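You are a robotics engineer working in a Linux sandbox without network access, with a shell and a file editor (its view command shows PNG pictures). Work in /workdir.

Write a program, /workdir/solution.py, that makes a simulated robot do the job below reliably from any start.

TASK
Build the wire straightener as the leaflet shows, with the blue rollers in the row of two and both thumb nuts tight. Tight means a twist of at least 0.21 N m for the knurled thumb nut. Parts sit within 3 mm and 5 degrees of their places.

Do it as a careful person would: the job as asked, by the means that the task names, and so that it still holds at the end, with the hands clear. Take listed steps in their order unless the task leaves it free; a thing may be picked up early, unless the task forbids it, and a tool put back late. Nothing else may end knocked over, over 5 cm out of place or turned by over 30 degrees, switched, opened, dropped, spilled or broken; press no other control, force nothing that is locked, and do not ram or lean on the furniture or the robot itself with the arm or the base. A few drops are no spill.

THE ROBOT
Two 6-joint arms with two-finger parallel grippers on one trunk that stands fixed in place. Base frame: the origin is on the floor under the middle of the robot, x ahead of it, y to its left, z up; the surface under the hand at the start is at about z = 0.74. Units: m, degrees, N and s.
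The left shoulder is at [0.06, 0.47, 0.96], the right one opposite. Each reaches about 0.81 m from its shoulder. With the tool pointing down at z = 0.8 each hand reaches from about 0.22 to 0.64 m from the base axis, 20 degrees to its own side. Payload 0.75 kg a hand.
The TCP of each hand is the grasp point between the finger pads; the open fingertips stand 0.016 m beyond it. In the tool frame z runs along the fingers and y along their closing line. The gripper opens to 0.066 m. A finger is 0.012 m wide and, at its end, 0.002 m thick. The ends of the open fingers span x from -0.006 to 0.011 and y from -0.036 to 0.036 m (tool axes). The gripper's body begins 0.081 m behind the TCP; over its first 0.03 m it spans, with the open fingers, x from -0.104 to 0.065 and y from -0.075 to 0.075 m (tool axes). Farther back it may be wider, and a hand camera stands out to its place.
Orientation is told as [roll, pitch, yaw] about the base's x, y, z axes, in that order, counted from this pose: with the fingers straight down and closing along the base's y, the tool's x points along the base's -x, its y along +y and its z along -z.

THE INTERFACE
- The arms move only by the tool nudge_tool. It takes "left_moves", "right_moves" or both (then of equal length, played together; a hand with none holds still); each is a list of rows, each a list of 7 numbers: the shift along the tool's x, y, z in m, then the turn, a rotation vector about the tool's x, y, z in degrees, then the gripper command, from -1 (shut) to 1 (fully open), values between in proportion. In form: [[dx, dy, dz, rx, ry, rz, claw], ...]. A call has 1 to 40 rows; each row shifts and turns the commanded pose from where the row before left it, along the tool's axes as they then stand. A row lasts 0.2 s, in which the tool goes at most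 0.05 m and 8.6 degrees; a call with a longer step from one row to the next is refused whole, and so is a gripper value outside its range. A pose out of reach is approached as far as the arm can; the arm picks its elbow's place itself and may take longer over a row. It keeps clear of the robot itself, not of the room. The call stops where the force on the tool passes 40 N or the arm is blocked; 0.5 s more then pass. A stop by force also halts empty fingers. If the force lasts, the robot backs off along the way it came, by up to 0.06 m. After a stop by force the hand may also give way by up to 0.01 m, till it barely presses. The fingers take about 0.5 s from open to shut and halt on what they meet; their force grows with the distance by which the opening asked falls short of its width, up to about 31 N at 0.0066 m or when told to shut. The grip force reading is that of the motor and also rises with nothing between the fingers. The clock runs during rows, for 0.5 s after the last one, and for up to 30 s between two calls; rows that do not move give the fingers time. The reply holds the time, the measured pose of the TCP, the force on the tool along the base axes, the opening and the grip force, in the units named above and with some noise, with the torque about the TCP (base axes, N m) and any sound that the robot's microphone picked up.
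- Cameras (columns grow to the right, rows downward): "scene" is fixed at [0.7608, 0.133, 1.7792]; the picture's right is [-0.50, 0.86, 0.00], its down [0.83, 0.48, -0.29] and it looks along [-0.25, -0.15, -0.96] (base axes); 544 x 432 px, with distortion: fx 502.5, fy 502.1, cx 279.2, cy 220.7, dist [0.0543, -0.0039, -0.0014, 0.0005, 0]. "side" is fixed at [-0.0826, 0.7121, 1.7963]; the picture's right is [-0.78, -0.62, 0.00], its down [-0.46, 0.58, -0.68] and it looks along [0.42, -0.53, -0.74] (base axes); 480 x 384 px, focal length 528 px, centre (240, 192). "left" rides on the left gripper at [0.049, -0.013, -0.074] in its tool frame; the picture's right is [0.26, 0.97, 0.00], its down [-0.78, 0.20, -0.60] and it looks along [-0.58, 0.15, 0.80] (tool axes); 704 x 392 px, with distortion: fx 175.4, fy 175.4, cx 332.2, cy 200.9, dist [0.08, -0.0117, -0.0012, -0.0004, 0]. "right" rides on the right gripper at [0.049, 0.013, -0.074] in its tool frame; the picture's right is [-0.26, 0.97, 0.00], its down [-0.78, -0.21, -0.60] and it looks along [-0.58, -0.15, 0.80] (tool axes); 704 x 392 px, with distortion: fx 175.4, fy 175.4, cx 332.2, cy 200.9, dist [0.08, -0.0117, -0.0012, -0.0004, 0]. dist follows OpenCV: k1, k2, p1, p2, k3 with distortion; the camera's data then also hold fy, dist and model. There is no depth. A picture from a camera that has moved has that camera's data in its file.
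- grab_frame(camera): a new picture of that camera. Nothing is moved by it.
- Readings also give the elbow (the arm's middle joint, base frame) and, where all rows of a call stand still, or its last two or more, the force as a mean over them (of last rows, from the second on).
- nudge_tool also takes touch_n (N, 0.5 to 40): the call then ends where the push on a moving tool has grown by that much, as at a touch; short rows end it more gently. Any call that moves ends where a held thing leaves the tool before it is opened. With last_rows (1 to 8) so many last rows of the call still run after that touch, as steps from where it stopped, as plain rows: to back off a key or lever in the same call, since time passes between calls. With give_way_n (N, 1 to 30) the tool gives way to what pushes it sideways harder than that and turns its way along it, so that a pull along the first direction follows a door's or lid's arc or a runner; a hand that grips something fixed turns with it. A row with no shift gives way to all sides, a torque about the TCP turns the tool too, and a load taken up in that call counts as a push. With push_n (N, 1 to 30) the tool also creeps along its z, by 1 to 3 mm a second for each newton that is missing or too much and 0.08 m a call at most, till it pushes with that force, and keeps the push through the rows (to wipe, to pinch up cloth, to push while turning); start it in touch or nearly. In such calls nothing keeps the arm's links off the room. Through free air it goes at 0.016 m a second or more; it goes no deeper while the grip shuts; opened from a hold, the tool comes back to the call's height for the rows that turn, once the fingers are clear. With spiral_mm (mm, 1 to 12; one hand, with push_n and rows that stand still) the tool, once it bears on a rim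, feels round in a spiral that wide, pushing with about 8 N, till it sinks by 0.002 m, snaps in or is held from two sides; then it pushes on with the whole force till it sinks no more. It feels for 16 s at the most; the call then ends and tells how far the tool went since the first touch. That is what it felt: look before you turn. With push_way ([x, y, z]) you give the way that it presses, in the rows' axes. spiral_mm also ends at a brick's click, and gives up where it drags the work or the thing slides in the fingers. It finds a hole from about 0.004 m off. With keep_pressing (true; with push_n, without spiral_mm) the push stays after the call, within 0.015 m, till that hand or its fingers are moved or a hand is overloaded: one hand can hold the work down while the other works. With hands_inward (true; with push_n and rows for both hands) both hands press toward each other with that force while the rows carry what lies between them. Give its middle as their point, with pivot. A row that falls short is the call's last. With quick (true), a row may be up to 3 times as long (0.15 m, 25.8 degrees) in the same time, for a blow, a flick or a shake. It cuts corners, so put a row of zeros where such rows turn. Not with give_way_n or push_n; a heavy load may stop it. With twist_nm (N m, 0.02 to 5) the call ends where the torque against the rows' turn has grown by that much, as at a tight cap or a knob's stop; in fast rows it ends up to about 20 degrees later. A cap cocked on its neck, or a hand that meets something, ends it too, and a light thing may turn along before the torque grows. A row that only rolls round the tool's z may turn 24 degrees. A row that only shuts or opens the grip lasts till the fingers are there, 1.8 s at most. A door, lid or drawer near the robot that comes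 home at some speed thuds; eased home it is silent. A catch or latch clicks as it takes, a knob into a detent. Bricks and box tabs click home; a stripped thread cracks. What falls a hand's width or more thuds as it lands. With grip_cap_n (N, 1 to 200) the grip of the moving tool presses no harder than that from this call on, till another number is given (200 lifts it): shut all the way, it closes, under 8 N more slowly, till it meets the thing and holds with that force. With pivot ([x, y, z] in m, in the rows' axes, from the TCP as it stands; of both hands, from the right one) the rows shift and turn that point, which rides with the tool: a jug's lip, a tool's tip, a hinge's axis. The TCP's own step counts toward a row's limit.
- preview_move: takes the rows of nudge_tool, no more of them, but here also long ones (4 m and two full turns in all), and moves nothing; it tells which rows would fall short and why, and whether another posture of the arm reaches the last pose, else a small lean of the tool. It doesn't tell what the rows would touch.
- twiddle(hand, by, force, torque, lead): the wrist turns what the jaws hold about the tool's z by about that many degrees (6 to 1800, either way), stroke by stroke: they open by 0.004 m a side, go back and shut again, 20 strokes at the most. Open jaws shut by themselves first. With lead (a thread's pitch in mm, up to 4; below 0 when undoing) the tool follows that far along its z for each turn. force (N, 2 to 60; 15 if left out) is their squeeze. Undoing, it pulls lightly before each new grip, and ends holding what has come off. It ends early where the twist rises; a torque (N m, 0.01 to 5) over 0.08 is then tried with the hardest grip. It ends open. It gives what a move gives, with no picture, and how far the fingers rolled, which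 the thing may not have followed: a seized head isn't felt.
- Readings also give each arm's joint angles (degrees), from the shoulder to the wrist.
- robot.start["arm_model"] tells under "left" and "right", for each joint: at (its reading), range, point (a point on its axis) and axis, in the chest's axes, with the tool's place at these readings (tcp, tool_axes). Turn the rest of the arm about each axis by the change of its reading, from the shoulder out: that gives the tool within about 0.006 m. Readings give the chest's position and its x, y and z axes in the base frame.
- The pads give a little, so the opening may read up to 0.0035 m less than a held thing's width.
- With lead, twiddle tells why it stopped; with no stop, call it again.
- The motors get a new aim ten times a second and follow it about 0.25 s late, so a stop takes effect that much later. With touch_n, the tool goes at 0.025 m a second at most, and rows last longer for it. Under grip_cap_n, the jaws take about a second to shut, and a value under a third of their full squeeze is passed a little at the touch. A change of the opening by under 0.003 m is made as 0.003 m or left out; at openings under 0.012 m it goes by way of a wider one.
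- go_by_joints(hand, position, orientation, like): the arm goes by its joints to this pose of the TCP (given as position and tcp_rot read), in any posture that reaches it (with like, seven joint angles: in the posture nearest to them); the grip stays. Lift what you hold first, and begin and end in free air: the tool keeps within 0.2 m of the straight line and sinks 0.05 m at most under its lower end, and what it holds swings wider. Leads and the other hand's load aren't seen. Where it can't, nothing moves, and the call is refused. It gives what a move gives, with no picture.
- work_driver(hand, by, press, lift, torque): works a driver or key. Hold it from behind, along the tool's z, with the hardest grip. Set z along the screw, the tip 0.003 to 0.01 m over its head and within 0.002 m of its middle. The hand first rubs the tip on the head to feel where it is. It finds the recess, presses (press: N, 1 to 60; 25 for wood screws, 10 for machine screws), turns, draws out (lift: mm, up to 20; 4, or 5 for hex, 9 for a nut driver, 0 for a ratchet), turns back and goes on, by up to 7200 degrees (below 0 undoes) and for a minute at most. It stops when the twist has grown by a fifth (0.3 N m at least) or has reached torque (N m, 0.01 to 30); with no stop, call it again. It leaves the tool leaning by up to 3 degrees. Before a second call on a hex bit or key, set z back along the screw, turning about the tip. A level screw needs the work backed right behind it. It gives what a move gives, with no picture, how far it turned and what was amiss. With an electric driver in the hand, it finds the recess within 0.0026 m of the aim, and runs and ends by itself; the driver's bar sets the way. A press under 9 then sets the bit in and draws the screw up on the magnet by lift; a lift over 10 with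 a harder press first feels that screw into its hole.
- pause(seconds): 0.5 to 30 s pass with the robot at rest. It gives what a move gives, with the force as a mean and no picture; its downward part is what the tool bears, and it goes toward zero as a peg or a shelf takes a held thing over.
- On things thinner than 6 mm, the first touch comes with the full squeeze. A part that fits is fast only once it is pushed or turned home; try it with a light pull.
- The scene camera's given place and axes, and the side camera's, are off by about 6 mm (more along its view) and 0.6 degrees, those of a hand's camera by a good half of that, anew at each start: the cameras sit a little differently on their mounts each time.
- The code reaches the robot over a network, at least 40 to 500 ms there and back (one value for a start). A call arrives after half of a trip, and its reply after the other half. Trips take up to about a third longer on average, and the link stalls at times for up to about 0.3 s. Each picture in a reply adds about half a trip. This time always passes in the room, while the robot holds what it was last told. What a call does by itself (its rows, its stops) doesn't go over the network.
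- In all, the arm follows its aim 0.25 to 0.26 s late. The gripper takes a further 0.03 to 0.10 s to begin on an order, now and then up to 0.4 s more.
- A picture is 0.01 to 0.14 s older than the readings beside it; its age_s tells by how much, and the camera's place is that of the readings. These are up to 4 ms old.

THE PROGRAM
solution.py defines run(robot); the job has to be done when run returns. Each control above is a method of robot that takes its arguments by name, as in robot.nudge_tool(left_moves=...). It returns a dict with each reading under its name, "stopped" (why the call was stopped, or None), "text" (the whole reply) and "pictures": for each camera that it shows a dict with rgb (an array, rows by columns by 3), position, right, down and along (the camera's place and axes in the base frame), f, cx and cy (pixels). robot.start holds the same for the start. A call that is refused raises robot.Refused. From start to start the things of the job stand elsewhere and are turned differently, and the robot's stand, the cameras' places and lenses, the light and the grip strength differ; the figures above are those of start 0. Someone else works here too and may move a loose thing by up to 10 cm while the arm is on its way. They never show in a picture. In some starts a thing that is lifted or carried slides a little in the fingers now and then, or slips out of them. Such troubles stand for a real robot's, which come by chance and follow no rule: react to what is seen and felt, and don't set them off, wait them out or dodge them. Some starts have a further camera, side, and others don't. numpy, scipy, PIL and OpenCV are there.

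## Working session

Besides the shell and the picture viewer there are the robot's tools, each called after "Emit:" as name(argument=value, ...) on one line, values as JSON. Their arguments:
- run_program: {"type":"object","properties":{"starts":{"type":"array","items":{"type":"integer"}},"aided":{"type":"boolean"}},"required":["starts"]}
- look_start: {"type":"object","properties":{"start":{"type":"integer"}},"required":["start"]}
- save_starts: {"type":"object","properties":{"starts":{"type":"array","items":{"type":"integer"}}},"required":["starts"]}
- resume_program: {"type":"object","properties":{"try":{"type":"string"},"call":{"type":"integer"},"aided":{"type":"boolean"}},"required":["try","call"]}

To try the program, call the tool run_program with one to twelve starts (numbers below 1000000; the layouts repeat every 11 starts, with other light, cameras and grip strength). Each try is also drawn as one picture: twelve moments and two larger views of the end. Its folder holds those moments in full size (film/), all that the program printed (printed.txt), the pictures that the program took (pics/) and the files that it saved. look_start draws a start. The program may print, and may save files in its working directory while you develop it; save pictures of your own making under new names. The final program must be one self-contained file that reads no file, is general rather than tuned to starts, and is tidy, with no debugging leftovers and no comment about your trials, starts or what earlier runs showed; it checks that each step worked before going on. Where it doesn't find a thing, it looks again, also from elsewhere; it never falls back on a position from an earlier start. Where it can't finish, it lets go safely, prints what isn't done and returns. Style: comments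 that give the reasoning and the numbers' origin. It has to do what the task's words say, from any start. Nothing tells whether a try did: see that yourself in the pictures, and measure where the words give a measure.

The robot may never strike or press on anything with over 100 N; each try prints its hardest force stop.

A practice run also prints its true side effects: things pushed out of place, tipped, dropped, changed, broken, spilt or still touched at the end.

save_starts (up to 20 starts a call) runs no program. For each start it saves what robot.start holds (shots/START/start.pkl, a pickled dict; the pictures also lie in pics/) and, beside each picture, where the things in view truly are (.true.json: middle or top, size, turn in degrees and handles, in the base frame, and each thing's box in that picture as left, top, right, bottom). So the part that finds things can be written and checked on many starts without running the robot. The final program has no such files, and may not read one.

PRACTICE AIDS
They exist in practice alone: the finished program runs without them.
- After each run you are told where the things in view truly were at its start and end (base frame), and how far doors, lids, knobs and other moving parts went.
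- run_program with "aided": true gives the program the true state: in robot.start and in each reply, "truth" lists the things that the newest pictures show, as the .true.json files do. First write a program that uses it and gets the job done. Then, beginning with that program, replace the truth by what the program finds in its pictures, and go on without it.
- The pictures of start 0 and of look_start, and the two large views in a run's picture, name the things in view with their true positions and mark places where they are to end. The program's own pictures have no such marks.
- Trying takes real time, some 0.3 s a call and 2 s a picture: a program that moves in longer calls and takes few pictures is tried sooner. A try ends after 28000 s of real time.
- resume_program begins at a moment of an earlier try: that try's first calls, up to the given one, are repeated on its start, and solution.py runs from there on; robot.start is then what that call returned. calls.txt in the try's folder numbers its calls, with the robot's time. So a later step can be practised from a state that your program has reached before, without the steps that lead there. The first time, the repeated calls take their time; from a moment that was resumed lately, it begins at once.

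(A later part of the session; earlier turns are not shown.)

```bash
cd /workdir; ls; ls dev dev/src; wc -l dev/src/*.py; cat solution.py; cat dev/devjob.py dev/ed.py dev/par.sh
```

```text
crop.py
dev
mont.py
pics
runs
shots
solution.py
start0
v
dev:
__pycache__
arm.py
build.py
cal_s0.pkl
core.py
devjob.py
ed.py
job.py
m1.py
m2.py
mech.py
old
p1.py
par.sh
r1.py
r2.py
r3.py
r4.py
r5.py
r6.py
r7.py
r8.py
r9.py
s1.py
s2.py
src
util.py

dev/src:
a_geometry.py
b_shapes.py
c_kinematics.py
d_vision.py
e_arm.py
f_room.py
g_job.py
h_build.py
   78 dev/src/a_geometry.py
  202 dev/src/b_shapes.py
  158 dev/src/c_kinematics.py
  429 dev/src/d_vision.py
  116 dev/src/e_arm.py
  183 dev/src/f_room.py
  361 dev/src/g_job.py
  401 dev/src/h_build.py
 1928 total
import sys
sys.path.insert(0,'/workdir/dev')
from devjob import *
def run(robot):
    w=Workplace(Counted(robot))
    try:
        found=w.overview();w.plate=found['plate'][1];save('overview',w)
        for side in ('right','left'):
            a=w.arms[side];V=w.calibrate(a);w.sweep(a)
            if side=='right':
                t=w.cal.mark('right')
                for ang in ((0,45,0),(50,45,0)):
                    w.look_at(a,t.world(np.array([-.06,-.07,0])),.17,*ang)
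                for ang in ((0,20,0),(30,35,40)):
                    w.look_at(a,w.plate.p,.18,*ang)
        save('end',w)
    finally: pickle.dump(LOG,open('log.pkl','wb'))
    print('\n'*30)
import sys,pickle,time
sys.path.insert(0,'/workdir/dev')
import job
from job import *
np.set_printoptions(suppress=True,linewidth=200,precision=1)
LOG=[]
OUT=[None]
def say(*w):
    if OUT[0] is None: return print(*w)
    print(*w,file=OUT[0],flush=True)
class Counted:
    def __init__(s, robot, n=0): s.__dict__.update(robot=robot, n=n, start=robot.start, Refused=robot.Refused, last=robot.start, t=0)
    def __getattr__(s, name):
        def call(**k):
            s.n += 1
            s.last = r = getattr(s.robot, name)(**k)
            s.t = r.get('time_s', s.t)
            if r.get('stopped') or 'out of reach' in r.get('text',''): say('   !!', s.n, r.get('stopped'), extra(r)[:200])
            return r
        return call
def extra(r): return ' | '.join(l for l in r['text'].split('\n') if not l.startswith(('left_', 'right_', 'chest', 'time_s')) and 'joints allow' not in l)
def fmt(w):
    if isinstance(w,(float,np.floating)): return '%.2f'%w if abs(w)<20 else '%.0f'%w
    return str(w)
def note(self,*w): say('%d t%.0f'%(self.robot.n,self.robot.t),*map(fmt,w))
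Workplace.note=note
_look=Arm.look
def look(self):
    v=_look(self);v.n=self.robot.n;v.truth=self.robot.last.get('truth')
    LOG.append(dict(n=v.n,side=self.side,gap=self.gap,truth=v.truth,x=self.cal.x.copy(),held=self.held and (self.held.kind,self.held.p,self.held.R)));return v
Arm.look=look
def _red(self): return (_shape,(next((k for k,s in SHAPES.items() if s is self),None) or self.rounds,))
def _shape(k): return SHAPES[k] if isinstance(k,str) else Shape(k,step=.02)
Shape.__reduce__=_red
def save(name,w):
    r=w.robot;w.robot=None
    for a in w.arms.values(): a.robot=None
    pickle.dump((r.n,w),open(name+'.pkl','wb'));w.robot=r
    for a in w.arms.values(): a.robot=r
    pickle.dump(LOG,open('log.pkl','wb'))
def load(path,robot=None):
    n,w=pickle.load(open(path,'rb'))
    if robot:
        w.robot=Counted(robot,n)
        for a in w.arms.values(): a.robot=w.robot
    return w
def sub(f,a,b,cnt=1):
    f='/workdir/dev/src/'+next(n for n in __import__('os').listdir('/workdir/dev/src') if n.startswith(f))
    s=open(f).read(); assert a in s,(f,a[:80]); open(f,'w').write(s.replace(a,b,cnt))
def cut(f,a,z,b):
    """replace from a up to (not including) z; z None = end of file"""
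    f='/workdir/dev/src/'+next(n for n in __import__('os').listdir('/workdir/dev/src') if n.startswith(f))
    s=open(f).read(); i=s.index(a); j=len(s) if z is None else s.index(z,i+1); open(f,'w').write(s[:i]+b+s[j:])
(python3 $1 11 1 13 3 26 27 > /tmp/a.txt 2>&1 &  python3 $1 6 29 8 9 10 > /tmp/b.txt 2>&1; wait); cat /tmp/a.txt /tmp/b.txt
```

```bash
cd /workdir/dev; cat src/a_geometry.py src/b_shapes.py src/c_kinematics.py
```

```text
import itertools
from collections import namedtuple
from functools import cached_property, lru_cache

import cv2
import numpy as np
from scipy.spatial.transform import Rotation

cv2.setNumThreads(1)
EX, EY, EZ = np.eye(3)
rad, deg, norm = np.radians, np.degrees, np.linalg.norm


# ============================================================================ geometry

def rx(a):
    c, s = np.cos(a), np.sin(a)
    return np.array([[1, 0, 0], [0, c, -s], [0, s, c]])


def ry(a):
    c, s = np.cos(a), np.sin(a)
    return np.array([[c, 0, s], [0, 1, 0], [-s, 0, c]])


def rz(a):
    c, s = np.cos(a), np.sin(a)
    return np.array([[c, -s, 0], [s, c, 0], [0, 0, 1]])


def turn(vector):
    return cv2.Rodrigues(np.asarray(vector, float))[0]


def turn_of(R):
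    return Rotation.from_matrix(R).as_rotvec()


def unit(v):
    return v / (norm(v, axis=-1, keepdims=True) + 1e-12)


def angle_between(a, b):
    return np.arccos(np.clip(a @ b, -1, 1))


def turn_onto(a, b):
    """The shortest turn that takes the direction a to the direction b."""
    return turn(unit(np.cross(a, b)) * angle_between(a, b))


def wrap(a):
    return (a + np.pi) % (2 * np.pi) - np.pi


def heading(a):
    """Level unit vector(s) at the azimuth a."""
    return np.stack([np.cos(a), np.sin(a), np.zeros_like(a)], -1)


def azimuth(v):
    return np.arctan2(v[1], v[0])


def ramp(x, zero, one):
    """0 at `zero`, 1 at `one`, and clipped to -1 ... 1."""
    return np.clip((x - zero) / (one - zero), -1, 1)


def lattice(*axes):
    return np.stack(np.meshgrid(*axes, indexing='ij'), -1)


def spread(level, height, tilt, yaw):
    """A covariance of a pose from standard deviations in m and degrees."""
    return np.diag(np.r_[level, level, height, rad([tilt, tilt, yaw])] ** 2)


# ============================================================================ the things

class Shape:
    """A solid of upright cylinders (x, y, foot, top, radius) and boxes (half x, half y, foot, top).

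    `holes` (x, y, foot, top, radius) only add their rims to the edges that a camera may see.
    """

    def __init__(self, rounds=(), boxes=(), holes=(), step=0.002, top_only=False):
        self.rounds, self.boxes, self.holes, self.step = rounds, boxes, holes, step
        rows = []                   # point, tangent, and the side from which it shows (0: any)
        for x, y, foot, top, r in rounds:
            rows += self.rim(x, y, foot, r, 0) + self.rim(x, y, top, r, 0)
        for a, b, foot, top in boxes:
            for z in (top,) if top_only else (foot, top):
                for s in (-1, 1):
                    rows += self.stroke([-a, s * b, z], [a, s * b, z]) + self.stroke([s * a, -b, z], [s * a, b, z])
        self.skin = np.array([row[:3] for row in rows])
        for x, y, foot, top, r in holes:
            rows += self.rim(x, y, foot, r, -1) + self.rim(x, y, top, r, 1)
        self.fixed = np.array(rows)
        self.radius = norm(self.skin, axis=1).max()

    def rim(self, x, y, z, r, side):
        count = max(12, int(2 * np.pi * r / self.step))
        return [np.r_[e * r + [x, y, z], -e[1], e[0], 0, side] for e in heading(np.arange(count) * 2 * np.pi / count)]

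    def stroke(self, a, b):
        way = np.subtract(b, a)
        count = max(1, round(norm(way) / self.step))
        return [np.r_[a + way * (k + 0.5) / count, unit(way), 0] for k in range(count)]

    def edges(self, eye):
        """Points and tangents of the edges and outlines that show from `eye` (own frame)."""
        rows = [self.fixed[self.fixed[:, 6] * (eye[2] - self.fixed[:, 2]) >= 0, :6]]
        for x, y, foot, top, r in self.rounds:
            away = np.hypot(eye[0] - x, eye[1] - y)
            if away > 1.2 * r:
                count = max(1, round((top - foot) / self.step))
                limbs = np.zeros((2, count, 6))
                sides = np.arctan2(eye[1] - y, eye[0] - x) + np.arccos(r / away) * np.array([[-1], [1]])
                limbs[..., :3] = heading(sides) * r + [x, y, 0]
                limbs[..., 2], limbs[..., 5] = foot + (top - foot) * (np.arange(count) + 0.5) / count, 1
                rows.append(limbs.reshape(-1, 6))
        rows = np.concatenate(rows)
        rows = rows[self.depth(eye, rows[:, :3] - eye, shrink=0.0002) > 1]
        return rows[:, :3], rows[:, 3:]

    def depth(self, eye, rays, shrink=0.0):
        """How many ray lengths from `eye` each ray enters the solid; inf for a miss."""
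        depths = np.full(rays.shape[:-1], np.inf)
        # Only rays through the ball around the shape can hit it.
        aimed = (rays @ eye) ** 2 >= (eye @ eye - (self.radius + 0.004) ** 2) * np.einsum('...i,...i', rays, rays)
        if not aimed.any():
            return depths
        dx, dy, dz = rays[aimed].T + 1e-12

        def slab(start, way, low, high):
            a, b = (low + shrink - start) / way, (high - shrink - start) / way
            return np.minimum(a, b), np.maximum(a, b)

        def both(a, b):
            return np.maximum(a[0], b[0]), np.minimum(a[1], b[1])

        spans = []
        if self.boxes:
            a, b, foot, top = np.transpose(self.boxes)[..., None]
            spans.append(both(both(slab(eye[0], dx, -a, a), slab(eye[1], dy, -b, b)), slab(eye[2], dz, foot, top)))
        if self.rounds:
            x, y, foot, top, r = np.transpose(self.rounds)[..., None]
            x, y, flat = x - eye[0], y - eye[1], dx * dx + dy * dy
            middle = (x * dx + y * dy) / flat
            half = np.sqrt(np.maximum(middle ** 2 - (x * x + y * y - (r - shrink) ** 2) / flat, 0))
            spans.append(both((middle - half, middle + half), slab(eye[2], dz, foot, top)))
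        enter, leave = np.concatenate(spans, 1)
        depths[aimed] = np.where((enter < leave) & (enter > 0), enter, np.inf).min(0)
        return depths

    def distance(self, X):
        """Distance of the points X (own frame) from the solid, below 0 inside."""
        nearest, (x, y, z) = np.inf, np.moveaxis(X, -1, 0)
        rounds = ((np.hypot(x - x0, y - y0) - r, np.maximum(foot - z, z - top)) for x0, y0, foot, top, r in self.rounds)
        boxes = ((abs(x) - a, abs(y) - b, np.maximum(foot - z, z - top)) for a, b, foot, top in self.boxes)
        for beyond in map(np.array, itertools.chain(rounds, boxes)):
            nearest = np.minimum(nearest, np.sqrt((np.maximum(beyond, 0) ** 2).sum(0)) + np.minimum(beyond.max(0), 0))
        return nearest


def turned(steps, bore=None):
    """A lathe part about its middle, from (length, diameter) steps in mm, foot first."""
    heights = np.cumsum([0] + [length for length, _ in steps]) / 1000
    heights -= heights[-1] / 2
    rounds = [(0, 0, heights[k], heights[k + 1], d / 2000) for k, (_, d) in enumerate(steps)]
    return Shape(rounds, holes=[(0, 0, heights[0], heights[-1], bore / 2000)] if bore else [])


# All sizes were measured in the hand cameras' pictures and between the fingers.
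TABLE = 0.740
DECK = 0.758                        # the top of the two trays, and of the base
HOLES = np.array([(-.056, .015, 0), (0, .015, 0), (.056, .015, 0), (-.028, -.015, 0), (.028, -.015, 0)])
POSTS = np.array([(-.094, 0, 0), (.094, 0, 0)])
PLATE_ON_BATTENS = 0.7703
SHOULDER_OF_POST, TOP_OF_POST = 0.0245, 0.0415
ROLLER = turned([(5.5, 36), (5, 30), (5.5, 36)], bore=17)
SHAPES = {
    'axle': turned([(12, 9.8), (4, 18), (20, 12), (9, 7.2)]),
    'bush': turned([(3, 22), (17, 16)], bore=12),
    'white': ROLLER,
    'blue': ROLLER,
    'nut': turned([(6, 16), (9, 28)], bore=8.5),
    'plate': Shape(boxes=[(.108, .026, -.003, .003)], step=0.003,
                   holes=[(x, y, -.003, .003, .005) for x, y, _ in np.r_[HOLES, POSTS]]),
    'base': Shape([(x, y, *size) for x, y, _ in POSTS
                   for size in ((0, SHOULDER_OF_POST, .0075), (SHOULDER_OF_POST, TOP_OF_POST, .004))],
                  [(.108, .038, TABLE - DECK, 0)], [(x, y, TABLE - DECK, 0, .006) for x, y, _ in HOLES],
                  step=0.003, top_only=True),
    'post': Shape([(0, 0, 0, SHOULDER_OF_POST, .0075), (0, 0, SHOULDER_OF_POST, TOP_OF_POST, .004)]),
    'tray': Shape(boxes=[(.1, .13, TABLE - DECK, 0)], step=0.006),
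    'platform': Shape(boxes=[(.2, .7, -.2, 0)], step=0.1),
    'leaflet': Shape(boxes=[(.002, .21, 0, .3)], step=0.02),
}


class Thing:
    """A shape at a place."""

    def __init__(self, kind, p, R=np.eye(3), shape=None):
        self.kind, self.p, self.R, self.shape = kind, np.array(p, float), R, shape or SHAPES[kind]
        self.score = 1.0                # how well pictures have borne it out
        self.sure = False               # needs no closer look

    def at(self, p, R):
        return Thing(self.kind, p, R, self.shape)

    def nudged(self, x):
        """Shifted by x[:3] and turned about its origin by x[3:], both along the base axes."""
        return self.at(self.p + x[:3], turn(x[3:]) @ self.R)

    def scored(self, score):
        self.score = score
        return self

    def flipped(self):
        return self.at(self.p, self.R @ rx(np.pi))

    def own(self, X):
        return (X - self.p) @ self.R

    def world(self, X):
        return X @ self.R.T + self.p

    def distance(self, X):
        return self.shape.distance(self.own(X))

    def near(self, X, margin):
        """Which of the points X lie within `margin` of the thing."""
        low, high = self.bounds
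        near = ((X > low - margin) & (X < high + margin)).all(-1)
        near[near] = self.distance(X[near]) < margin
        return near

    def depth(self, eye, rays):
        return self.shape.depth(self.own(eye), rays @ self.R)

    def inside(self, p, R):
        """The same thing, told in the frame p, R."""
        return self.at((self.p - p) @ R, R.T @ self.R)

    def carried(self, p, R):
        """The reverse of `inside`."""
        return self.at(p + R @ self.p, R @ self.R)

    @cached_property
    def bounds(self):
        skin = self.world(self.shape.skin)
        return skin.min(0), skin.max(0)

    @property
    def foot(self):
        return self.bounds[0][2]

    def raised(self, height):
        return self.at(self.p + height * EZ, self.R)

    def resting_on(self, level):
        return self.raised(level - self.foot)

    @property
    def upright(self):
        """Standing on one of its ends."""
        return abs(self.R[2, 2]) > 0.997

    @property
    def tilt(self):
        return angle_between(self.R[:, 2], EZ)


def overlap(a, b):
    """How deep the one thing reaches into the other; below 0, the gap between them."""
    return -b.distance(np.r_[a.world(a.shape.skin), [a.p]]).min()


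# ============================================================================ the arms' geometry

# From robot.start["arm_model"]: waist, shoulder, elbow, forearm roll, wrist pitch, wrist roll.
SIGN = {'left': -1, 'right': 1}
SHOULDER = {side: np.array([0.06, -0.47 * s, 0.96]) for side, s in SIGN.items()}
UPPER_ARM, FOREARM, HAND = np.array([0.05955, 0, 0.3]), 0.3, 0.1998
TOOL_DOWN = np.diag([-1.0, 1.0, -1.0])
# The hand cameras' given places and axes in the tool frame.
MOUNT = {'left': (np.array([.04859, -.01267, -.07382]), turn(rad([-31.18, -23.91, 72.37]))),
         'right': (np.array([.04839, .01263, -.07328]), turn(rad([-25.72, -33.26, 100.74])))}


def chain(side, q):
    """The tool's place and axes at the joint angles q, and each joint's point and axis."""
    s, shoulder = SIGN[side], SHOULDER[side]
    R1 = rz(s * q[0])
    R2 = R1 @ ry(q[1])
    R3 = R2 @ ry(q[2])
    R4 = R3 @ rz(s * q[3])
    R5 = R4 @ ry(q[4])
    R6 = R5 @ rz(s * q[5])
    elbow = shoulder + R2 @ UPPER_ARM
    wrist = elbow + R3[:, 2] * FOREARM
    points = np.array([shoulder, shoulder, elbow, elbow, wrist, wrist])
    axes = np.array([EZ * s, R1[:, 1], R2[:, 1], R3[:, 2] * s, R4[:, 1], R5[:, 2] * s])
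    return wrist + R6[:, 2] * HAND, R6, points, axes


def joints_for(side, p, R):
    """Joint angles for a tool pose, with the elbow up and the wrist bent down."""
    s, w = SIGN[side], p - R[:, 2] * HAND - SHOULDER[side]
    upper, crook = norm(UPPER_ARM), np.arctan2(UPPER_ARM[0], UPPER_ARM[2])
    bend = np.arccos(np.clip((w @ w - upper ** 2 - FOREARM ** 2) / (2 * upper * FOREARM), -1, 1))
    lift = np.arctan2(norm(w[:2]), w[2]) - np.arctan2(FOREARM * np.sin(bend), upper + FOREARM * np.cos(bend))
    M = (rz(azimuth(w)) @ ry(lift + bend)).T @ R
    return np.array([s * azimuth(w), lift - crook, bend + crook, s * azimuth(M[:, 2]),
                     np.arccos(np.clip(M[2, 2], -1, 1)), s * np.arctan2(M[2, 1], -M[2, 0])])


def read_joints(reply, side):
    """Joint angles from the pose readings, which are finer than the joint readings."""
    R = Rotation.from_euler('xyz', reply[side + '_tcp_rot'], degrees=True).as_matrix() @ TOOL_DOWN
    return joints_for(side, np.array(reply[side + '_position'], float), R)


def leeway(q):
    """By how many degrees q keeps off a stretched elbow, a straight wrist and the joints' ends."""
    q = deg(q)
    return min(q[2] - 30, 150 - q[2], q[4] - 14, 118 - q[4], 150 - abs(q[3]), 165 - abs(q[5]), 68 - q[1])


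def tool_axes(way, lean, roll=0.0):
    """Fingers down, leaning by `lean` toward the azimuth `way`; unrolled, the camera trails."""
    return rz(way) @ ry(-lean) @ TOOL_DOWN @ rz(roll)


def bearing(side, p):
    return azimuth(p - SHOULDER[side])


def finger(gap, side):
    """Corners of a finger's cross sections in the tool frame, from the tip back to its carriage."""
    sections = [(.017, -.002, .008, 0, .002), (-.004, -.006, .0135, .001, .008), (-.03, -.011, .021, .003, .016),
                (-.055, -.015, .031, .005, .03), (-.078, -.015, .026, .007, .035)]
    return np.array([[(x, side * (gap / 2 + y), z) for x in (low, high) for y in (inner, outer)]
                     for z, low, high, inner, outer in sections])


def gravity_torques(side, q):
    """Rough torques of the links' weight about the joints (N m), to scale their sag."""
    _, R, points, axes = chain(side, q)
    masses = [(1, points[1:3].mean(0), .8), (2, points[3:5].mean(0), .7), (5, points[4] + R @ [-.01, 0, .09], .8)]
    torques = np.zeros(6)
    for last, centre, mass in masses:
        lever = centre - points[:last + 1]
        torques[:last + 1] += 9.8 * mass * (lever[:, 0] * axes[:last + 1, 1] - lever[:, 1] * axes[:last + 1, 0])
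    return torques


class Calibration:
    """A Kalman filter for where the hands truly are, with the base and the two trays as landmarks.

    Per arm: 6 joint zeros, 4 sags, the root's pose, the camera's pose on the hand, 6 joint gains.
    Per landmark: x, y and yaw.
    """
    MARKS = {'base': slice(56, 59), 'left': slice(59, 62), 'right': slice(62, 65)}
    ARM = np.r_[.01, .012, .012, .04, .04, .04, .0015, .003, .01, .01, [.005] * 3, .008, .008, .002,
                [.003] * 3, [.005] * 3, [.004] * 6]

    def __init__(self):
        self.P = np.diag(np.r_[self.ARM, self.ARM, np.ones(9)] ** 2)
        self.x = np.zeros(len(self.P))

    def part(self, side):
        first = len(self.ARM) * (side == 'right')
        return slice(first, first + len(self.ARM))

    def tool(self, side, q, about=None):
        """The true tool pose at the readings q; with `about`, also how the state moves the camera,
        as a shift of that point and a turn."""
        y = self.x[self.part(side)]
        load, swing = gravity_torques(side, q), q - [.7, .7, 1.2, 0, 1, 0]
        true = q + y[:6] + y[22:] * swing
        true[1:5] += y[6:10] * load[1:5]
        p, R, points, axes = chain(side, true)
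        root = turn(y[13:16])
        p, R = root @ (p - SHOULDER[side]) + SHOULDER[side] + y[10:13], root @ R
        if about is None:
            return p, R

        def turns(points, axes):
            return np.c_[np.cross(axes, about - points), axes].T

        joints, J = turns(points, axes), np.zeros((6, len(self.x)))
        J[:, self.part(side)] = np.c_[joints, (joints * load)[:, 1:5], np.eye(6)[:, :3], turns(SHOULDER[side], np.eye(3)),
                                      np.r_[R, np.zeros((3, 3))], turns(p + R @ MOUNT[side][0], R.T), joints * swing]
        return J

    def camera(self, side, q):
        y, (p, R) = self.x[self.part(side)], self.tool(side, q)
        return p + R @ (MOUNT[side][0] + y[16:19]), R @ turn(y[19:22]) @ MOUNT[side][1]

    def joints(self, side, p, R):
        """The readings at which the tool truly stands at p, R."""
        q = joints_for(side, p, R)
        for _ in range(3):
            (true_p, true_R), (read_p, read_R) = self.tool(side, q), chain(side, q)[:2]
            q = joints_for(side, read_p + p - true_p, R @ true_R.T @ read_R)
        return q

    def update(self, J, prior, x, posterior):
        """Take in a fit x of J @ state that began with the covariance `prior`."""
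        K = self.P @ J.T @ np.linalg.inv(prior)
        self.x += K @ x
        self.P -= K @ (prior - posterior) @ K.T
        self.P = (self.P + self.P.T) / 2

    def mark(self, name):
        x, y, yaw = self.x[self.MARKS[name]]
        return Thing('base' if name == 'base' else 'tray', [x, y, DECK], rz(yaw))

    def set_mark(self, name, thing, shift, twist):
        k = self.MARKS[name]
        self.x[k] = *thing.p[:2], azimuth(thing.R[:, 0])
        self.P[k], self.P[:, k] = 0, 0
        self.P[k, k] = np.diag([shift, shift, rad(twist)]) ** 2

    def half_turn(self, name, really):
        self.x[self.MARKS[name].stop - 1] += np.pi * really

    def sighting(self, view, name):
        """How the state moves a landmark against the camera, and the covariance of that."""
        J = -self.tool(view.side, view.q, about=self.mark(name).p)
        J[[0, 1, 5], self.MARKS[name]] = np.eye(3)
        # Play in the gears leaves about 0.5 mm and 0.12 degrees in each picture that no state explains.
        return J, J @ self.P @ J.T + spread(0.0005, 0.0005, 0.12, 0.12)
```

```bash
cd /workdir/dev; cat src/d_vision.py
```

```text
# ============================================================================ pictures

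def sample(image, u, outside=0.0):
    """The image's values at the pixels u (any shape, last axis column and row)."""
    flat = np.asarray(u, np.float32).reshape(-1, u.shape[-2], 2)
    got = cv2.remap(image, flat, None, cv2.INTER_LINEAR, borderValue=(outside,) * 4)
    return got.reshape(u.shape[:-1] + image.shape[2:])


def blur(image, sigma):
    return cv2.GaussianBlur(image, (0, 0), sigma)


STRETCH = np.float32([1.7, 1.7, 1.4])      # steel on the mat differs by little more than its colour
COLOURED = ('axle', 'bush', 'white', 'blue', 'nut', 'plate')


class View:
    """A picture with its camera. For a hand camera, `place` puts it where the calibration has it."""

    def __init__(self, picture, side=None, gap=None):
        U, _, V = np.linalg.svd(np.array([picture[k] for k in ('right', 'down', 'along')], float).T)
        self.rgb, self.p, self.R = np.asarray(picture['rgb']), np.array(picture['position'], float), U @ V
        self.f = np.array([picture['f'], picture.get('fy', picture['f'])], float)
        self.c = np.array([picture['cx'], picture['cy']], float)
        self.lens = np.array(picture.get('dist', np.zeros(5)), float)
        self.side, self.gap = side, gap
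        self.greys = []                             # the trays and the base
        self.blanks = []                            # things whose colours say nothing about a part
        if side:
            self.rgb = self.rgb[:290]               # below that there are only the fingers
            R = self.R @ MOUNT[side][1].T
            self.q = joints_for(side, self.p - R @ MOUNT[side][0], R)

    def place(self, cal):
        self.tool = cal.tool(self.side, self.q)
        self.p, self.R = cal.camera(self.side, self.q)
        self.greys = [cal.mark(name) for name in cal.MARKS]
        return self

    def distort(self, a, b):
        k1, k2, p1, p2, k3 = self.lens
        r = np.minimum(a * a + b * b, 5.5)          # the lens model folds back beyond the picture's corners
        gain = 1 + r * (k1 + r * (k2 + r * k3)) + 2 * p1 * b + 2 * p2 * a
        return np.stack([a * gain + p2 * r, b * gain + p1 * r], -1)

    def pixel(self, X):
        x = (X - self.p) @ self.R
        ahead = np.maximum(x[..., 2], 1e-3)
        return self.distort(x[..., 0] / ahead, x[..., 1] / ahead) * self.f + self.c

    def moves(self, X, origin):
        """The pixels of X, and how they move with a shift of X and a turn about `origin`."""
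        u = self.pixel(X)
        shift = (self.pixel(X[:, None] + 1e-5 * np.eye(3)) - u[:, None]).transpose(0, 2, 1) / 1e-5
        return u, np.concatenate([shift, np.cross((X - origin)[:, None], shift)], 2)

    @property
    @lru_cache(8)
    def log(self):
        """Log red and log blue over green, and log brightness, so that an edge in shadow is as
        strong as one in the light; all three scaled by STRETCH."""
        mix = np.float32([[1, 0, 1 / 3], [-1, -1, 1 / 3], [0, 1, 1 / 3]]) * STRETCH
        return np.log(blur(self.rgb.astype(np.float32), 0.7) + 16) @ mix

    @cached_property
    def free(self):
        """1 where the fingers don't hide the scene."""
        mask = np.ones(self.rgb.shape[:2], np.uint8)
        for side in (-1, 1) if self.side else ():
            corners = finger(self.gap, side)
            for k in range(len(corners) - 1):
                u = self.pixel(corners[k:k + 2].reshape(-1, 3) @ self.tool[1].T + self.tool[0])
                cv2.fillConvexPoly(mask, cv2.convexHull(u.clip(-5000, 5000).astype(np.int32)), 0)
        return cv2.erode(mask, np.ones((5, 5), np.uint8), borderValue=0)

    def tint(self):
        """Log red and log blue over green, and log brightness, balanced on the green mat.

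        Whatever the light, grey lies 0.19 and 0.15 above the mat in the first two.
        """
        red, blue, light = np.moveaxis(self.log / STRETCH, 2, 0)
        mat = (red + blue < -0.2) & (red < -0.03) & (blue < 0) & (light > 4.2)
        if mat.sum() < 500:
            return red - 0.03, blue + 0.05, light - 4.8
        return red - np.median(red[mat]) - 0.18, blue - np.median(blue[mat]) - 0.14, light - np.median(light[mat])

    @property
    @lru_cache(5)
    def grain(self):
        """The edges' directions as doubled angles, of length 1 wherever an edge stands out of the noise."""
        gx, gy = cv2.Sobel(self.log, -1, 1, 0, scale=1 / 8), cv2.Sobel(self.log, -1, 0, 1, scale=1 / 8)
        xx, yy, xy = (gx * gx).sum(2), (gy * gy).sum(2), (gx * gy).sum(2)
        return np.dstack([xx - yy, 2 * xy]) * (self.free / (xx + yy + 0.04 ** 2))[..., None]

    def contrast(self):
        """The tint less that of the background: a wide median, which keeps the trays' edges."""
        small = cv2.resize(self.log, None, fx=0.25, fy=0.25, interpolation=cv2.INTER_AREA)
        hidden = cv2.resize(np.float32(self.free), small.shape[1::-1], interpolation=cv2.INTER_AREA) < 0.9
        own, small = self.log / STRETCH, np.clip(small / STRETCH * [170, 170, 80] + [128, 128, -210], 0, 255)
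        small[hidden] = 255 * (np.indices(hidden.shape).sum(0) % 2)[hidden, None]       # no weight in a median
        around = cv2.resize(np.float32(cv2.medianBlur(np.uint8(small + 0.5), 23)), own.shape[1::-1])
        return np.moveaxis(own - (around - np.float32([128, 128, -210])) / np.float32([170, 170, 80]), 2, 0)

    @lru_cache(20)
    def likeness(self, kind):
        """From -1 to 1: how much each pixel has the colour of that kind of thing."""
        red, blue, light = self.tint()
        if kind == 'blue':
            tests = [ramp(blue - red, 0.2, 0.35)]
        elif kind == 'plate':
            tests = [ramp(red, 0.45, 0.6), ramp(red + blue, 0.25, 0.4)]
        elif kind == 'bush':
            tests = [ramp(red, 0.08, 0.16), ramp(red - blue, 0.2, 0.35), ramp(red + blue, 0.45, 0.3)]
        elif kind == 'cloth':
            tests = [ramp(red, -0.07, -0.02), ramp(-blue, 0.3, 0.45), ramp(red + blue, -0.05, -0.15)]
        elif kind == 'nut':
            tests = [ramp(red, -0.07, -0.02), ramp(red, 0.28, 0.2), ramp(-blue, 0.1, 0.2), ramp(red + blue, 0.0, -0.1)]
        elif kind == 'mat':
            tests = [ramp(-red, 0.08, 0.13), ramp(-blue, 0.03, 0.08)]
        else:
            # Steel and white plastic are grey: that stands out on the mat, and their shine does on a tray.
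            redder, bluer, lighter = self.contrast()
            tests = [ramp(np.maximum(-red, -blue), 0.14, 0.08), ramp(abs(red - blue), 0.2, 0.12)]
            if kind == 'white':
                tests += [ramp(lighter, 0.15, 0.35), ramp(light, -0.1, 0.1)]
            else:
                on_mat = np.min([ramp(redder + bluer, 0.12, 0.22), ramp(lighter, -0.7, -0.4), 1 - 2 * self.showing(self.greys)], 0)
                tests += [np.maximum(on_mat, ramp(lighter, 0.15, 0.35))]
        like = np.float32(np.min(tests, 0))
        if kind in ('nut', 'bush'):
            like[(light > 0.45) & (like < 0)] = 0                     # a glare has no colour
        return like * self.free * (1 - self.showing(self.blanks) if self.blanks and kind in COLOURED else 1)

    def showing(self, things):
        """1 where the picture has one of these things, give or take 2 mm."""
        rows, columns = self.rgb.shape[:2]
        u = lattice(np.arange(1.5, columns, 4), np.arange(1.5, rows, 4)).transpose(1, 0, 2)
        x = cv2.undistortPoints(((u - self.c) / self.f).reshape(-1, 1, 2), np.eye(3), self.lens).reshape(u.shape)
        rays = np.dstack([x, np.ones(u.shape[:2])]) @ self.R.T
        hit = np.zeros(u.shape[:2], np.float32)
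        for thing in things:
            hit[thing.shape.depth(thing.own(self.p), rays @ thing.R, shrink=-0.002) < np.inf] = 1
        return cv2.resize(hit, None, fx=4, fy=4)[:rows, :columns]

    @lru_cache(6)
    def layers(self, kind, sigma):
        """Edge directions and colour likeness in one image, blurred for a search in coarse steps."""
        colour = self.likeness(kind) if kind in COLOURED else np.zeros_like(self.grain[..., 0])
        return blur(np.dstack([self.grain * max(1.0, sigma / 1.5), colour]), sigma)


def visible_edges(thing, view, others=()):
    X, T = thing.shape.edges(thing.own(view.p))
    X, T = thing.world(X), T @ thing.R.T
    shown = sample(view.free, view.pixel(X)) > 0.5 if len(X) else np.zeros(0, bool)
    for other in others:
        shown &= other.depth(view.p, X - view.p) > 0.99
        if thing.kind == 'tray':        # its edges are faint, and easily mistaken for a neighbour's
            shown &= other.distance(X) > 0.012
    return X[shown], T[shown]


def fit_edges(thing, views, prior, spans, others=(), start=np.zeros(6)):
    """Pull the thing's edges onto the nearest edges in the views, looking `spans` pixels to each side.

    `prior` is the covariance of its pose. Gives the shift and turn, their covariance, and the
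    numbers of edge points that were met and that should show.
    """
    x, weight = start.copy(), np.linalg.inv(prior)
    for span in spans:
        now, steps, rows = thing.nudged(x), np.arange(-span - 1, span + 1.01, 0.5), [np.zeros((0, 8))]
        for view in views:
            X, T = visible_edges(now, view, others)
            if len(X) == 0:
                continue
            u, J = view.moves(X, now.p)
            along = np.einsum('nij,nj->ni', J[..., :3], T)
            normal = unit(along[:, ::-1] * [1, -1])
            profile = sample(view.log, u[:, None] + steps[:, None] * normal[:, None])
            slope, t, i = norm(profile[:, 2:] - profile[:, :-2], axis=2), steps[1:-1], np.arange(len(u))
            before, here, after = slope[:, :-2], slope[:, 1:-1], slope[:, 2:]
            peaks = np.minimum(here, 0.25) * (here >= before) * (here >= after) * np.exp(-0.5 * (t[1:-1] / span) ** 2)
            k = peaks.argmax(1)
            a, b, c = before[i, k], here[i, k], after[i, k]
            offset = t[k + 1] + 0.25 * (a - c) / np.minimum(a - 2 * b + c, -1e-6)
            # An edge counts by its contrast, and only if it runs the way the model's does.
            grain = sample(view.grain, u + offset.clip(-span, span)[:, None] * normal)
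            fits = grain[:, 0] * (normal[:, 0] ** 2 - normal[:, 1] ** 2) + grain[:, 1] * 2 * normal.prod(1)
            trust = (peaks[i, k] > 0) * ramp(fits, 0.2, 0.7).clip(0)
            rows.append(np.c_[np.einsum('ni,nij->nj', normal, J), np.where(trust > 0, offset, 0), trust])
        rows = np.concatenate(rows)
        J, offset, trust, step = rows[:, :6], rows[:, 6], rows[:, 7], np.zeros(6)
        for scale in np.geomspace(span, max(span / 4, 0.6), 5):
            w = trust / 0.6 ** 2 / (1 + ((offset - J @ step) / scale) ** 2) ** 2
            H = J.T @ (J * w[:, None]) + weight
            step = np.linalg.solve(H, J.T @ (w * offset) - weight @ x)
        x += step
    return x, np.linalg.inv(H), (trust * (abs(offset - J @ step) < 1)).sum(), len(offset)


def template(thing, view, others=(), cells=17):
    """Pixels on the thing's edges, on its faces and just around it, how they move with it,
    the edges' doubled directions and the weights of the colours."""
    X, T = visible_edges(thing, view, others)
    steps = np.linspace(-1, 1, cells) * (thing.shape.radius + 0.004)
    rays = thing.p - view.p + lattice(steps, steps) @ np.linalg.svd((thing.p - view.p)[None])[2][1:]
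    depth = thing.depth(view.p, rays)
    faces = depth < np.inf
    halo = (cv2.dilate(np.uint8(faces), np.ones((1 + cells // 12 * 2,) * 2, np.uint8)) > 0) & ~faces
    depth[~faces] = 1
    Y = view.p + rays * depth[..., None]
    own = thing.own(Y)
    for x, y, _, _, r in thing.shape.holes:
        faces &= np.hypot(own[..., 0] - x, own[..., 1] - y) > r
    for other in others:
        clear = other.depth(view.p, rays) > np.where(halo, 0.9, depth)
        faces, halo = faces & clear, halo & clear
    u, J = view.moves(np.r_[X, Y[faces], Y[halo]], thing.p)
    a, b = unit(np.einsum('nij,nj->ni', J[:len(X), :, :3], T)).T
    colours = np.r_[np.ones(faces.sum()), np.full(halo.sum(), -0.5)] * 4 / cells ** 2
    return u, J, np.float32(np.c_[b * b - a * a, -2 * a * b]), np.float32(colours)


def agreement(view, kind, sigma, u, directions):
    """For a template at the pixels u: how well each edge point is met, and the colour's likeness at the others."""
    seen, count = sample(view.layers(kind, sigma), u), len(directions)
    return np.maximum(seen[..., :count, 0] * directions[:, 0] + seen[..., :count, 1] * directions[:, 1], 0), seen[..., count:, 2]


def match(thing, views, moves, sigma, others=(), cells=17):
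    """How well the views show the thing after each of the small `moves` (shift, turn)."""
    score = np.zeros(len(moves))
    for view in views:
        u, J, directions, colours = template(thing, view, others, cells)
        if len(u):
            moved = (moves @ J.reshape(-1, 6).T).reshape(len(moves), -1, 2) + u
            edges, like = agreement(view, thing.kind, sigma, moved, directions)
            # Any clutter meets a quarter of an edge.
            score += (edges - 0.25).sum(1) * thing.shape.step / (6 * thing.shape.radius) + like @ colours
    return score / len(views)


def quality(thing, views, others=()):
    """The mean agreement of the edges, and by how much the colour inside exceeds that around; 1 at best."""
    got, most = np.zeros(3), np.full(3, 1e-9)
    for view in views:
        u, _, directions, colours = template(thing, view, others, 29)
        if len(u):
            edges, like = agreement(view, thing.kind, 0.6, u, directions)
            free, faces = sample(view.free, u)[len(edges):], colours > 0
            got += edges.sum(), like[faces].sum(), like[~faces].sum()
            most += len(edges), free[faces].sum(), free[~faces].sum()
    edges, inside, around = got / most
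    return edges, (inside - around) / 2


def locate(thing, views, prior, others=()):
    """fit_edges from the best of many random moves, where `prior` is too wide for the edges alone."""
    draws = np.random.default_rng(0).multivariate_normal(np.zeros(6), prior, 1500)
    scatter = max(np.median(norm(view.moves(thing.world(thing.shape.skin[::7]), thing.p)[1] @ draws[:20].T, axis=1))
                  for view in views)
    starts, spans = [np.zeros(6)], [3, 2, 2]
    if scatter > 2:
        sigma = 1.5 if scatter < 8 else 3.0
        scores = np.concatenate([match(thing, views, part, sigma, others) for part in np.split(1.3 * draws, 3)])
        starts += list(1.3 * draws[np.argsort(-scores)[:2 if scatter < 8 else 6]])
        spans = [4, 3, 2, 2] if scatter < 8 else [8, 6, 4, 3, 2, 2]
    weight = np.linalg.inv(prior)
    fits = [fit_edges(thing, views, prior, spans, others, x) for x in starts]
    return max(fits, key=lambda fit: fit[2] - fit[0] @ weight @ fit[0] / 2)


# ============================================================================ finding things

CELL = 0.003
TOP = lattice(np.arange(0.19, 0.85, CELL), np.arange(-0.66, 0.66, CELL), [0.0])[:, :, 0]     # the table in cells


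def best_place(patches, yaws, allowed=True):
    """Where a pattern fits best. A patch is a map and its rectangles (x0, x1, y0, y1, weight)."""
    best = (-np.inf,)
    reach = np.arange(-75, 76) * CELL
    for yaw in rad(yaws):
        x, y = np.moveaxis(lattice(reach, reach) @ rz(yaw)[:2, :2], -1, 0)
        score = 0
        for image, *rectangles in patches:
            inside = [((x0 < x) & (x < x1) & (y0 < y) & (y < y1), w) for x0, x1, y0, y1, w in rectangles]
            kernel = sum(mask * w / mask.sum() for mask, w in inside)
            score = score + cv2.filter2D(image, -1, kernel.astype(np.float32), borderType=cv2.BORDER_CONSTANT)
        score = np.where(allowed, score, -9)
        k = np.unravel_index(score.argmax(), score.shape)
        best = max(best, (score[k], yaw, k), key=lambda entry: entry[0])
    return best[0], TOP[best[2]], rz(best[1])


def framed(a, b, rim=0.015):
    """Rectangles that weigh the mean inside half sizes a, b against the mean of a rim around."""
    share = a * b / ((a + rim) * (b + rim) - a * b)
    return (-a, a, -b, b, 1 + share), (-a - rim, a + rim, -b - rim, b + rim, -1 - share)


def mosaic(views, image_of, z, hiding=()):
    """The mean of the views' images on the level z, from above; 0 where none shows it."""
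    total, weights = 0, 1e-3
    for view in views:
        rays = TOP + z * EZ - view.p
        u = view.pixel(view.p + rays)
        weight = sample(view.free, u) * (norm(rays, axis=2) < 0.3 if view.side else True)
        for thing in hiding:
            weight[weight > 0] = thing.depth(view.p, rays[weight > 0]) > 1
        total, weights = total + weight * sample(np.float32(image_of(view)), u), weights + weight
    return np.float32(total / weights)


def right_way_round(thing, views, others=()):
    """The base and the plate look the same after half a turn, but for their holes."""
    return max((thing, thing.at(thing.p, thing.R @ rz(np.pi))), key=lambda either: quality(either, views, others)[0])


def find_base(views, trays, hiding):
    """The base is neither mat nor tray, and mostly the brightest thing on the table."""
    bare = np.min([tray.distance(TOP + DECK * EZ) for tray in trays], 0) > 0.003
    solid = mosaic(views, lambda view: np.minimum(-view.likeness('mat'), ramp(view.tint()[2], -0.6, 0.4)), DECK, hiding)
    bright = mosaic(views, lambda view: ramp(view.tint()[2], 0.2, 0.4), DECK, hiding)
    image = np.where(bare, np.minimum(solid, (solid + bright) / 2), -1)
    score, p, R = best_place([(image, *framed(.108, .038))], range(0, 180, 4), (abs(TOP[..., 1]) < 0.27) & (TOP[..., 0] < 0.7))
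    return Thing('base', p + DECK * EZ, R).scored(score / 2)


def find_plate(views, hiding, z=PLATE_ON_BATTENS):
    red = mosaic(views, lambda view: view.likeness('plate'), z, hiding)
    score, p, R = best_place([(red, *framed(.108, .026))], range(0, 180, 4), TOP[..., 0] < 0.7)
    return Thing('plate', p + z * EZ, R).scored(score / 2)


def find_leaflet(views):
    """The leaflet leans back by 28 degrees; its lower edge is where paper meets mat."""
    solid = mosaic(views, lambda view: -view.likeness('mat'), TABLE)
    paper = np.minimum(solid, mosaic(views, lambda view: ramp(view.tint()[2], -0.3, -0.1), TABLE))
    ends = (0, .012, -.25, -.21, -.2), (0, .012, .21, .25, -.2)
    score, p, R = best_place([(paper, (0, .012, -.21, .21, .7), (0, .05, -.19, .19, .3)),
                              (solid, (-.02, 0, -.21, .21, -.6), *ends)], range(-30, 31, 2), TOP[..., 0] > 0.6)
    return Thing('leaflet', p + TABLE * EZ, R @ ry(rad(28))).scored(score / 2)


def find_tray(views, side, hiding):
    solid = mosaic(views, lambda view: -view.likeness('mat'), DECK, hiding)
    dark = np.minimum(solid, mosaic(views, lambda view: ramp(view.tint()[2], 0.3, 0.1), DECK, hiding))
    score, p, R = best_place([(dark, (-.1, .1, -.13, .13, 1)), (solid, *framed(.1, .13))], range(-20, 21, 2),
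                             (-SIGN[side] * TOP[..., 1] > 0.1) & (TOP[..., 0] > 0.32))
    return Thing('tray', p + DECK * EZ, R).scored(score / 3)


def find_cloth(views, hiding):
    """Whatever is yellow over more than a nut's width, as a heap up to 45 mm high; a list of one or none."""
    yellow = np.uint8(blur(mosaic(views, lambda view: view.likeness('cloth'), DECK, hiding), 1.5) > 0) * (TOP[..., 1] < 0)
    core = cv2.morphologyEx(yellow, cv2.MORPH_OPEN, np.ones((13, 13), np.uint8))
    for _ in range(12):                 # take in its corners again
        core = cv2.dilate(core, None) & yellow
    inward = cv2.distanceTransform(core, cv2.DIST_L2, 3)[::4, ::4] * CELL
    heap, heights = TOP[::4, ::4][inward > 0], np.minimum(0.012 + 1.5 * inward[inward > 0], 0.045)
    if len(heap) == 0:
        return []
    middle = heap.mean(0)
    shape = Shape([(x, y, 0, height, .009) for (x, y, _), height in zip(heap - middle, heights)], step=0.02)
    return [Thing('cloth', middle + TABLE * EZ, shape=shape)]


def seeds(kind, views, open_ground):
    """Places where the views agree on a spot of that kind's colour, best first."""
    radius = {'axle': 0.007, 'bush': 0.01}.get(kind, 0.016)
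    away = norm(lattice(*[np.arange(-12, 13) * CELL] * 2), axis=2)
    disc, ring = away < radius, (away > SHAPES[kind].radius + 0.003) & (away < SHAPES[kind].radius + 0.012)
    votes = [mosaic(views, lambda view: 0.5 + blur(view.likeness(kind), 1.5) / 2, z) for z in (0.748, 0.757, 0.768)]
    vote = cv2.filter2D(np.dstack(votes), -1, np.float32(disc / disc.sum() - 0.8 * ring / ring.sum())).max(2) * open_ground
    peaks = (vote > 0.15) & (vote >= cv2.dilate(vote, np.ones((9, 9), np.uint8)))
    return TOP[peaks][np.argsort(-vote[peaks])]


def best_views(p, views, others=(), count=3):
    """The nearest views that show the surroundings of p."""
    X = p + lattice(*[[-0.012, 0.012]] * 2, [0.0]).reshape(-1, 3)

    def worth(view):
        shown = sample(view.free, view.pixel(X)) > 0
        for other in others:
            shown &= other.depth(view.p, X - view.p) > 0.9
        return shown.mean() ** 2 / norm(view.p - p)

    return [view for view in sorted(views, key=worth, reverse=True)[:count] if worth(view) > 1.5]


# The tilts (degrees) at which a part rests on a flat top, and those at which it may lean on an edge.
RESTING = {'axle': (0, 99), 'bush': (0, 100, 180), 'white': (0, 90), 'blue': (0, 90), 'nut': (0, 90, 180)}
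LEANING = {'axle': (30, 55, 75, 120), 'bush': (30, 60, 130), 'white': (20, 42, 65), 'blue': (20, 42, 65), 'nut': (25, 55, 135)}
SYMMETRIC = ('white', 'blue')


def identify(kind, seed, views, levels, misfit, others=(), reach=0.012):
    """The pose of a part of that kind near `seed` that fits the views best, resting on one of the levels.

    `misfit` tells by how many metres a pose goes against gravity or into other things.
    """
    steps = np.linspace(-reach, reach, 11)
    moves = np.pad(lattice(steps, steps).reshape(-1, 2), ((0, 0), (0, 4)))
    fits = []
    # A pose with fewer freedoms is the likelier one at an equal fit.
    for tilts, bonus in ((RESTING[kind][:1], 0.12), (RESTING[kind][1:], 0.06), (LEANING[kind], 0)):
        guesses = []
        for level in levels:
            for tilt in tilts:
                count = 1 if tilt % 180 == 0 else int(4 + 16 * np.sin(rad(tilt)))
                for yaw in np.arange(count) * 2 * np.pi / count:
                    part = Thing(kind, seed, rz(yaw) @ ry(rad(tilt))).resting_on(level)
                    scores = match(part, views, moves, 1.5, others)
                    guesses.append((scores.max(), part.nudged(moves[scores.argmax()])))
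        for _, part in sorted(guesses, key=lambda guess: -guess[0])[:len(levels) if tilts == (0,) else 4]:
            prior = spread(0.003, 0.001, 0.5, 0.5) if part.upright else spread(0.004, 0.002, 8, 8)
            part = part.nudged(fit_edges(part, views, prior, [3, 3, 2, 2], others)[0])
            fits.append((bonus + match(part, views, np.zeros((1, 6)), 0.6, others, 29)[0] - 50 * misfit(part), part))
        part = max(fits, key=lambda fit: fit[0])[1]
        edges, colour = quality(part, views, others)
        part.score = edges + colour - 50 * misfit(part) if colour > 0.15 else 0
        if edges > 0.7 and part.score > 1.2:
            break
    return part
```

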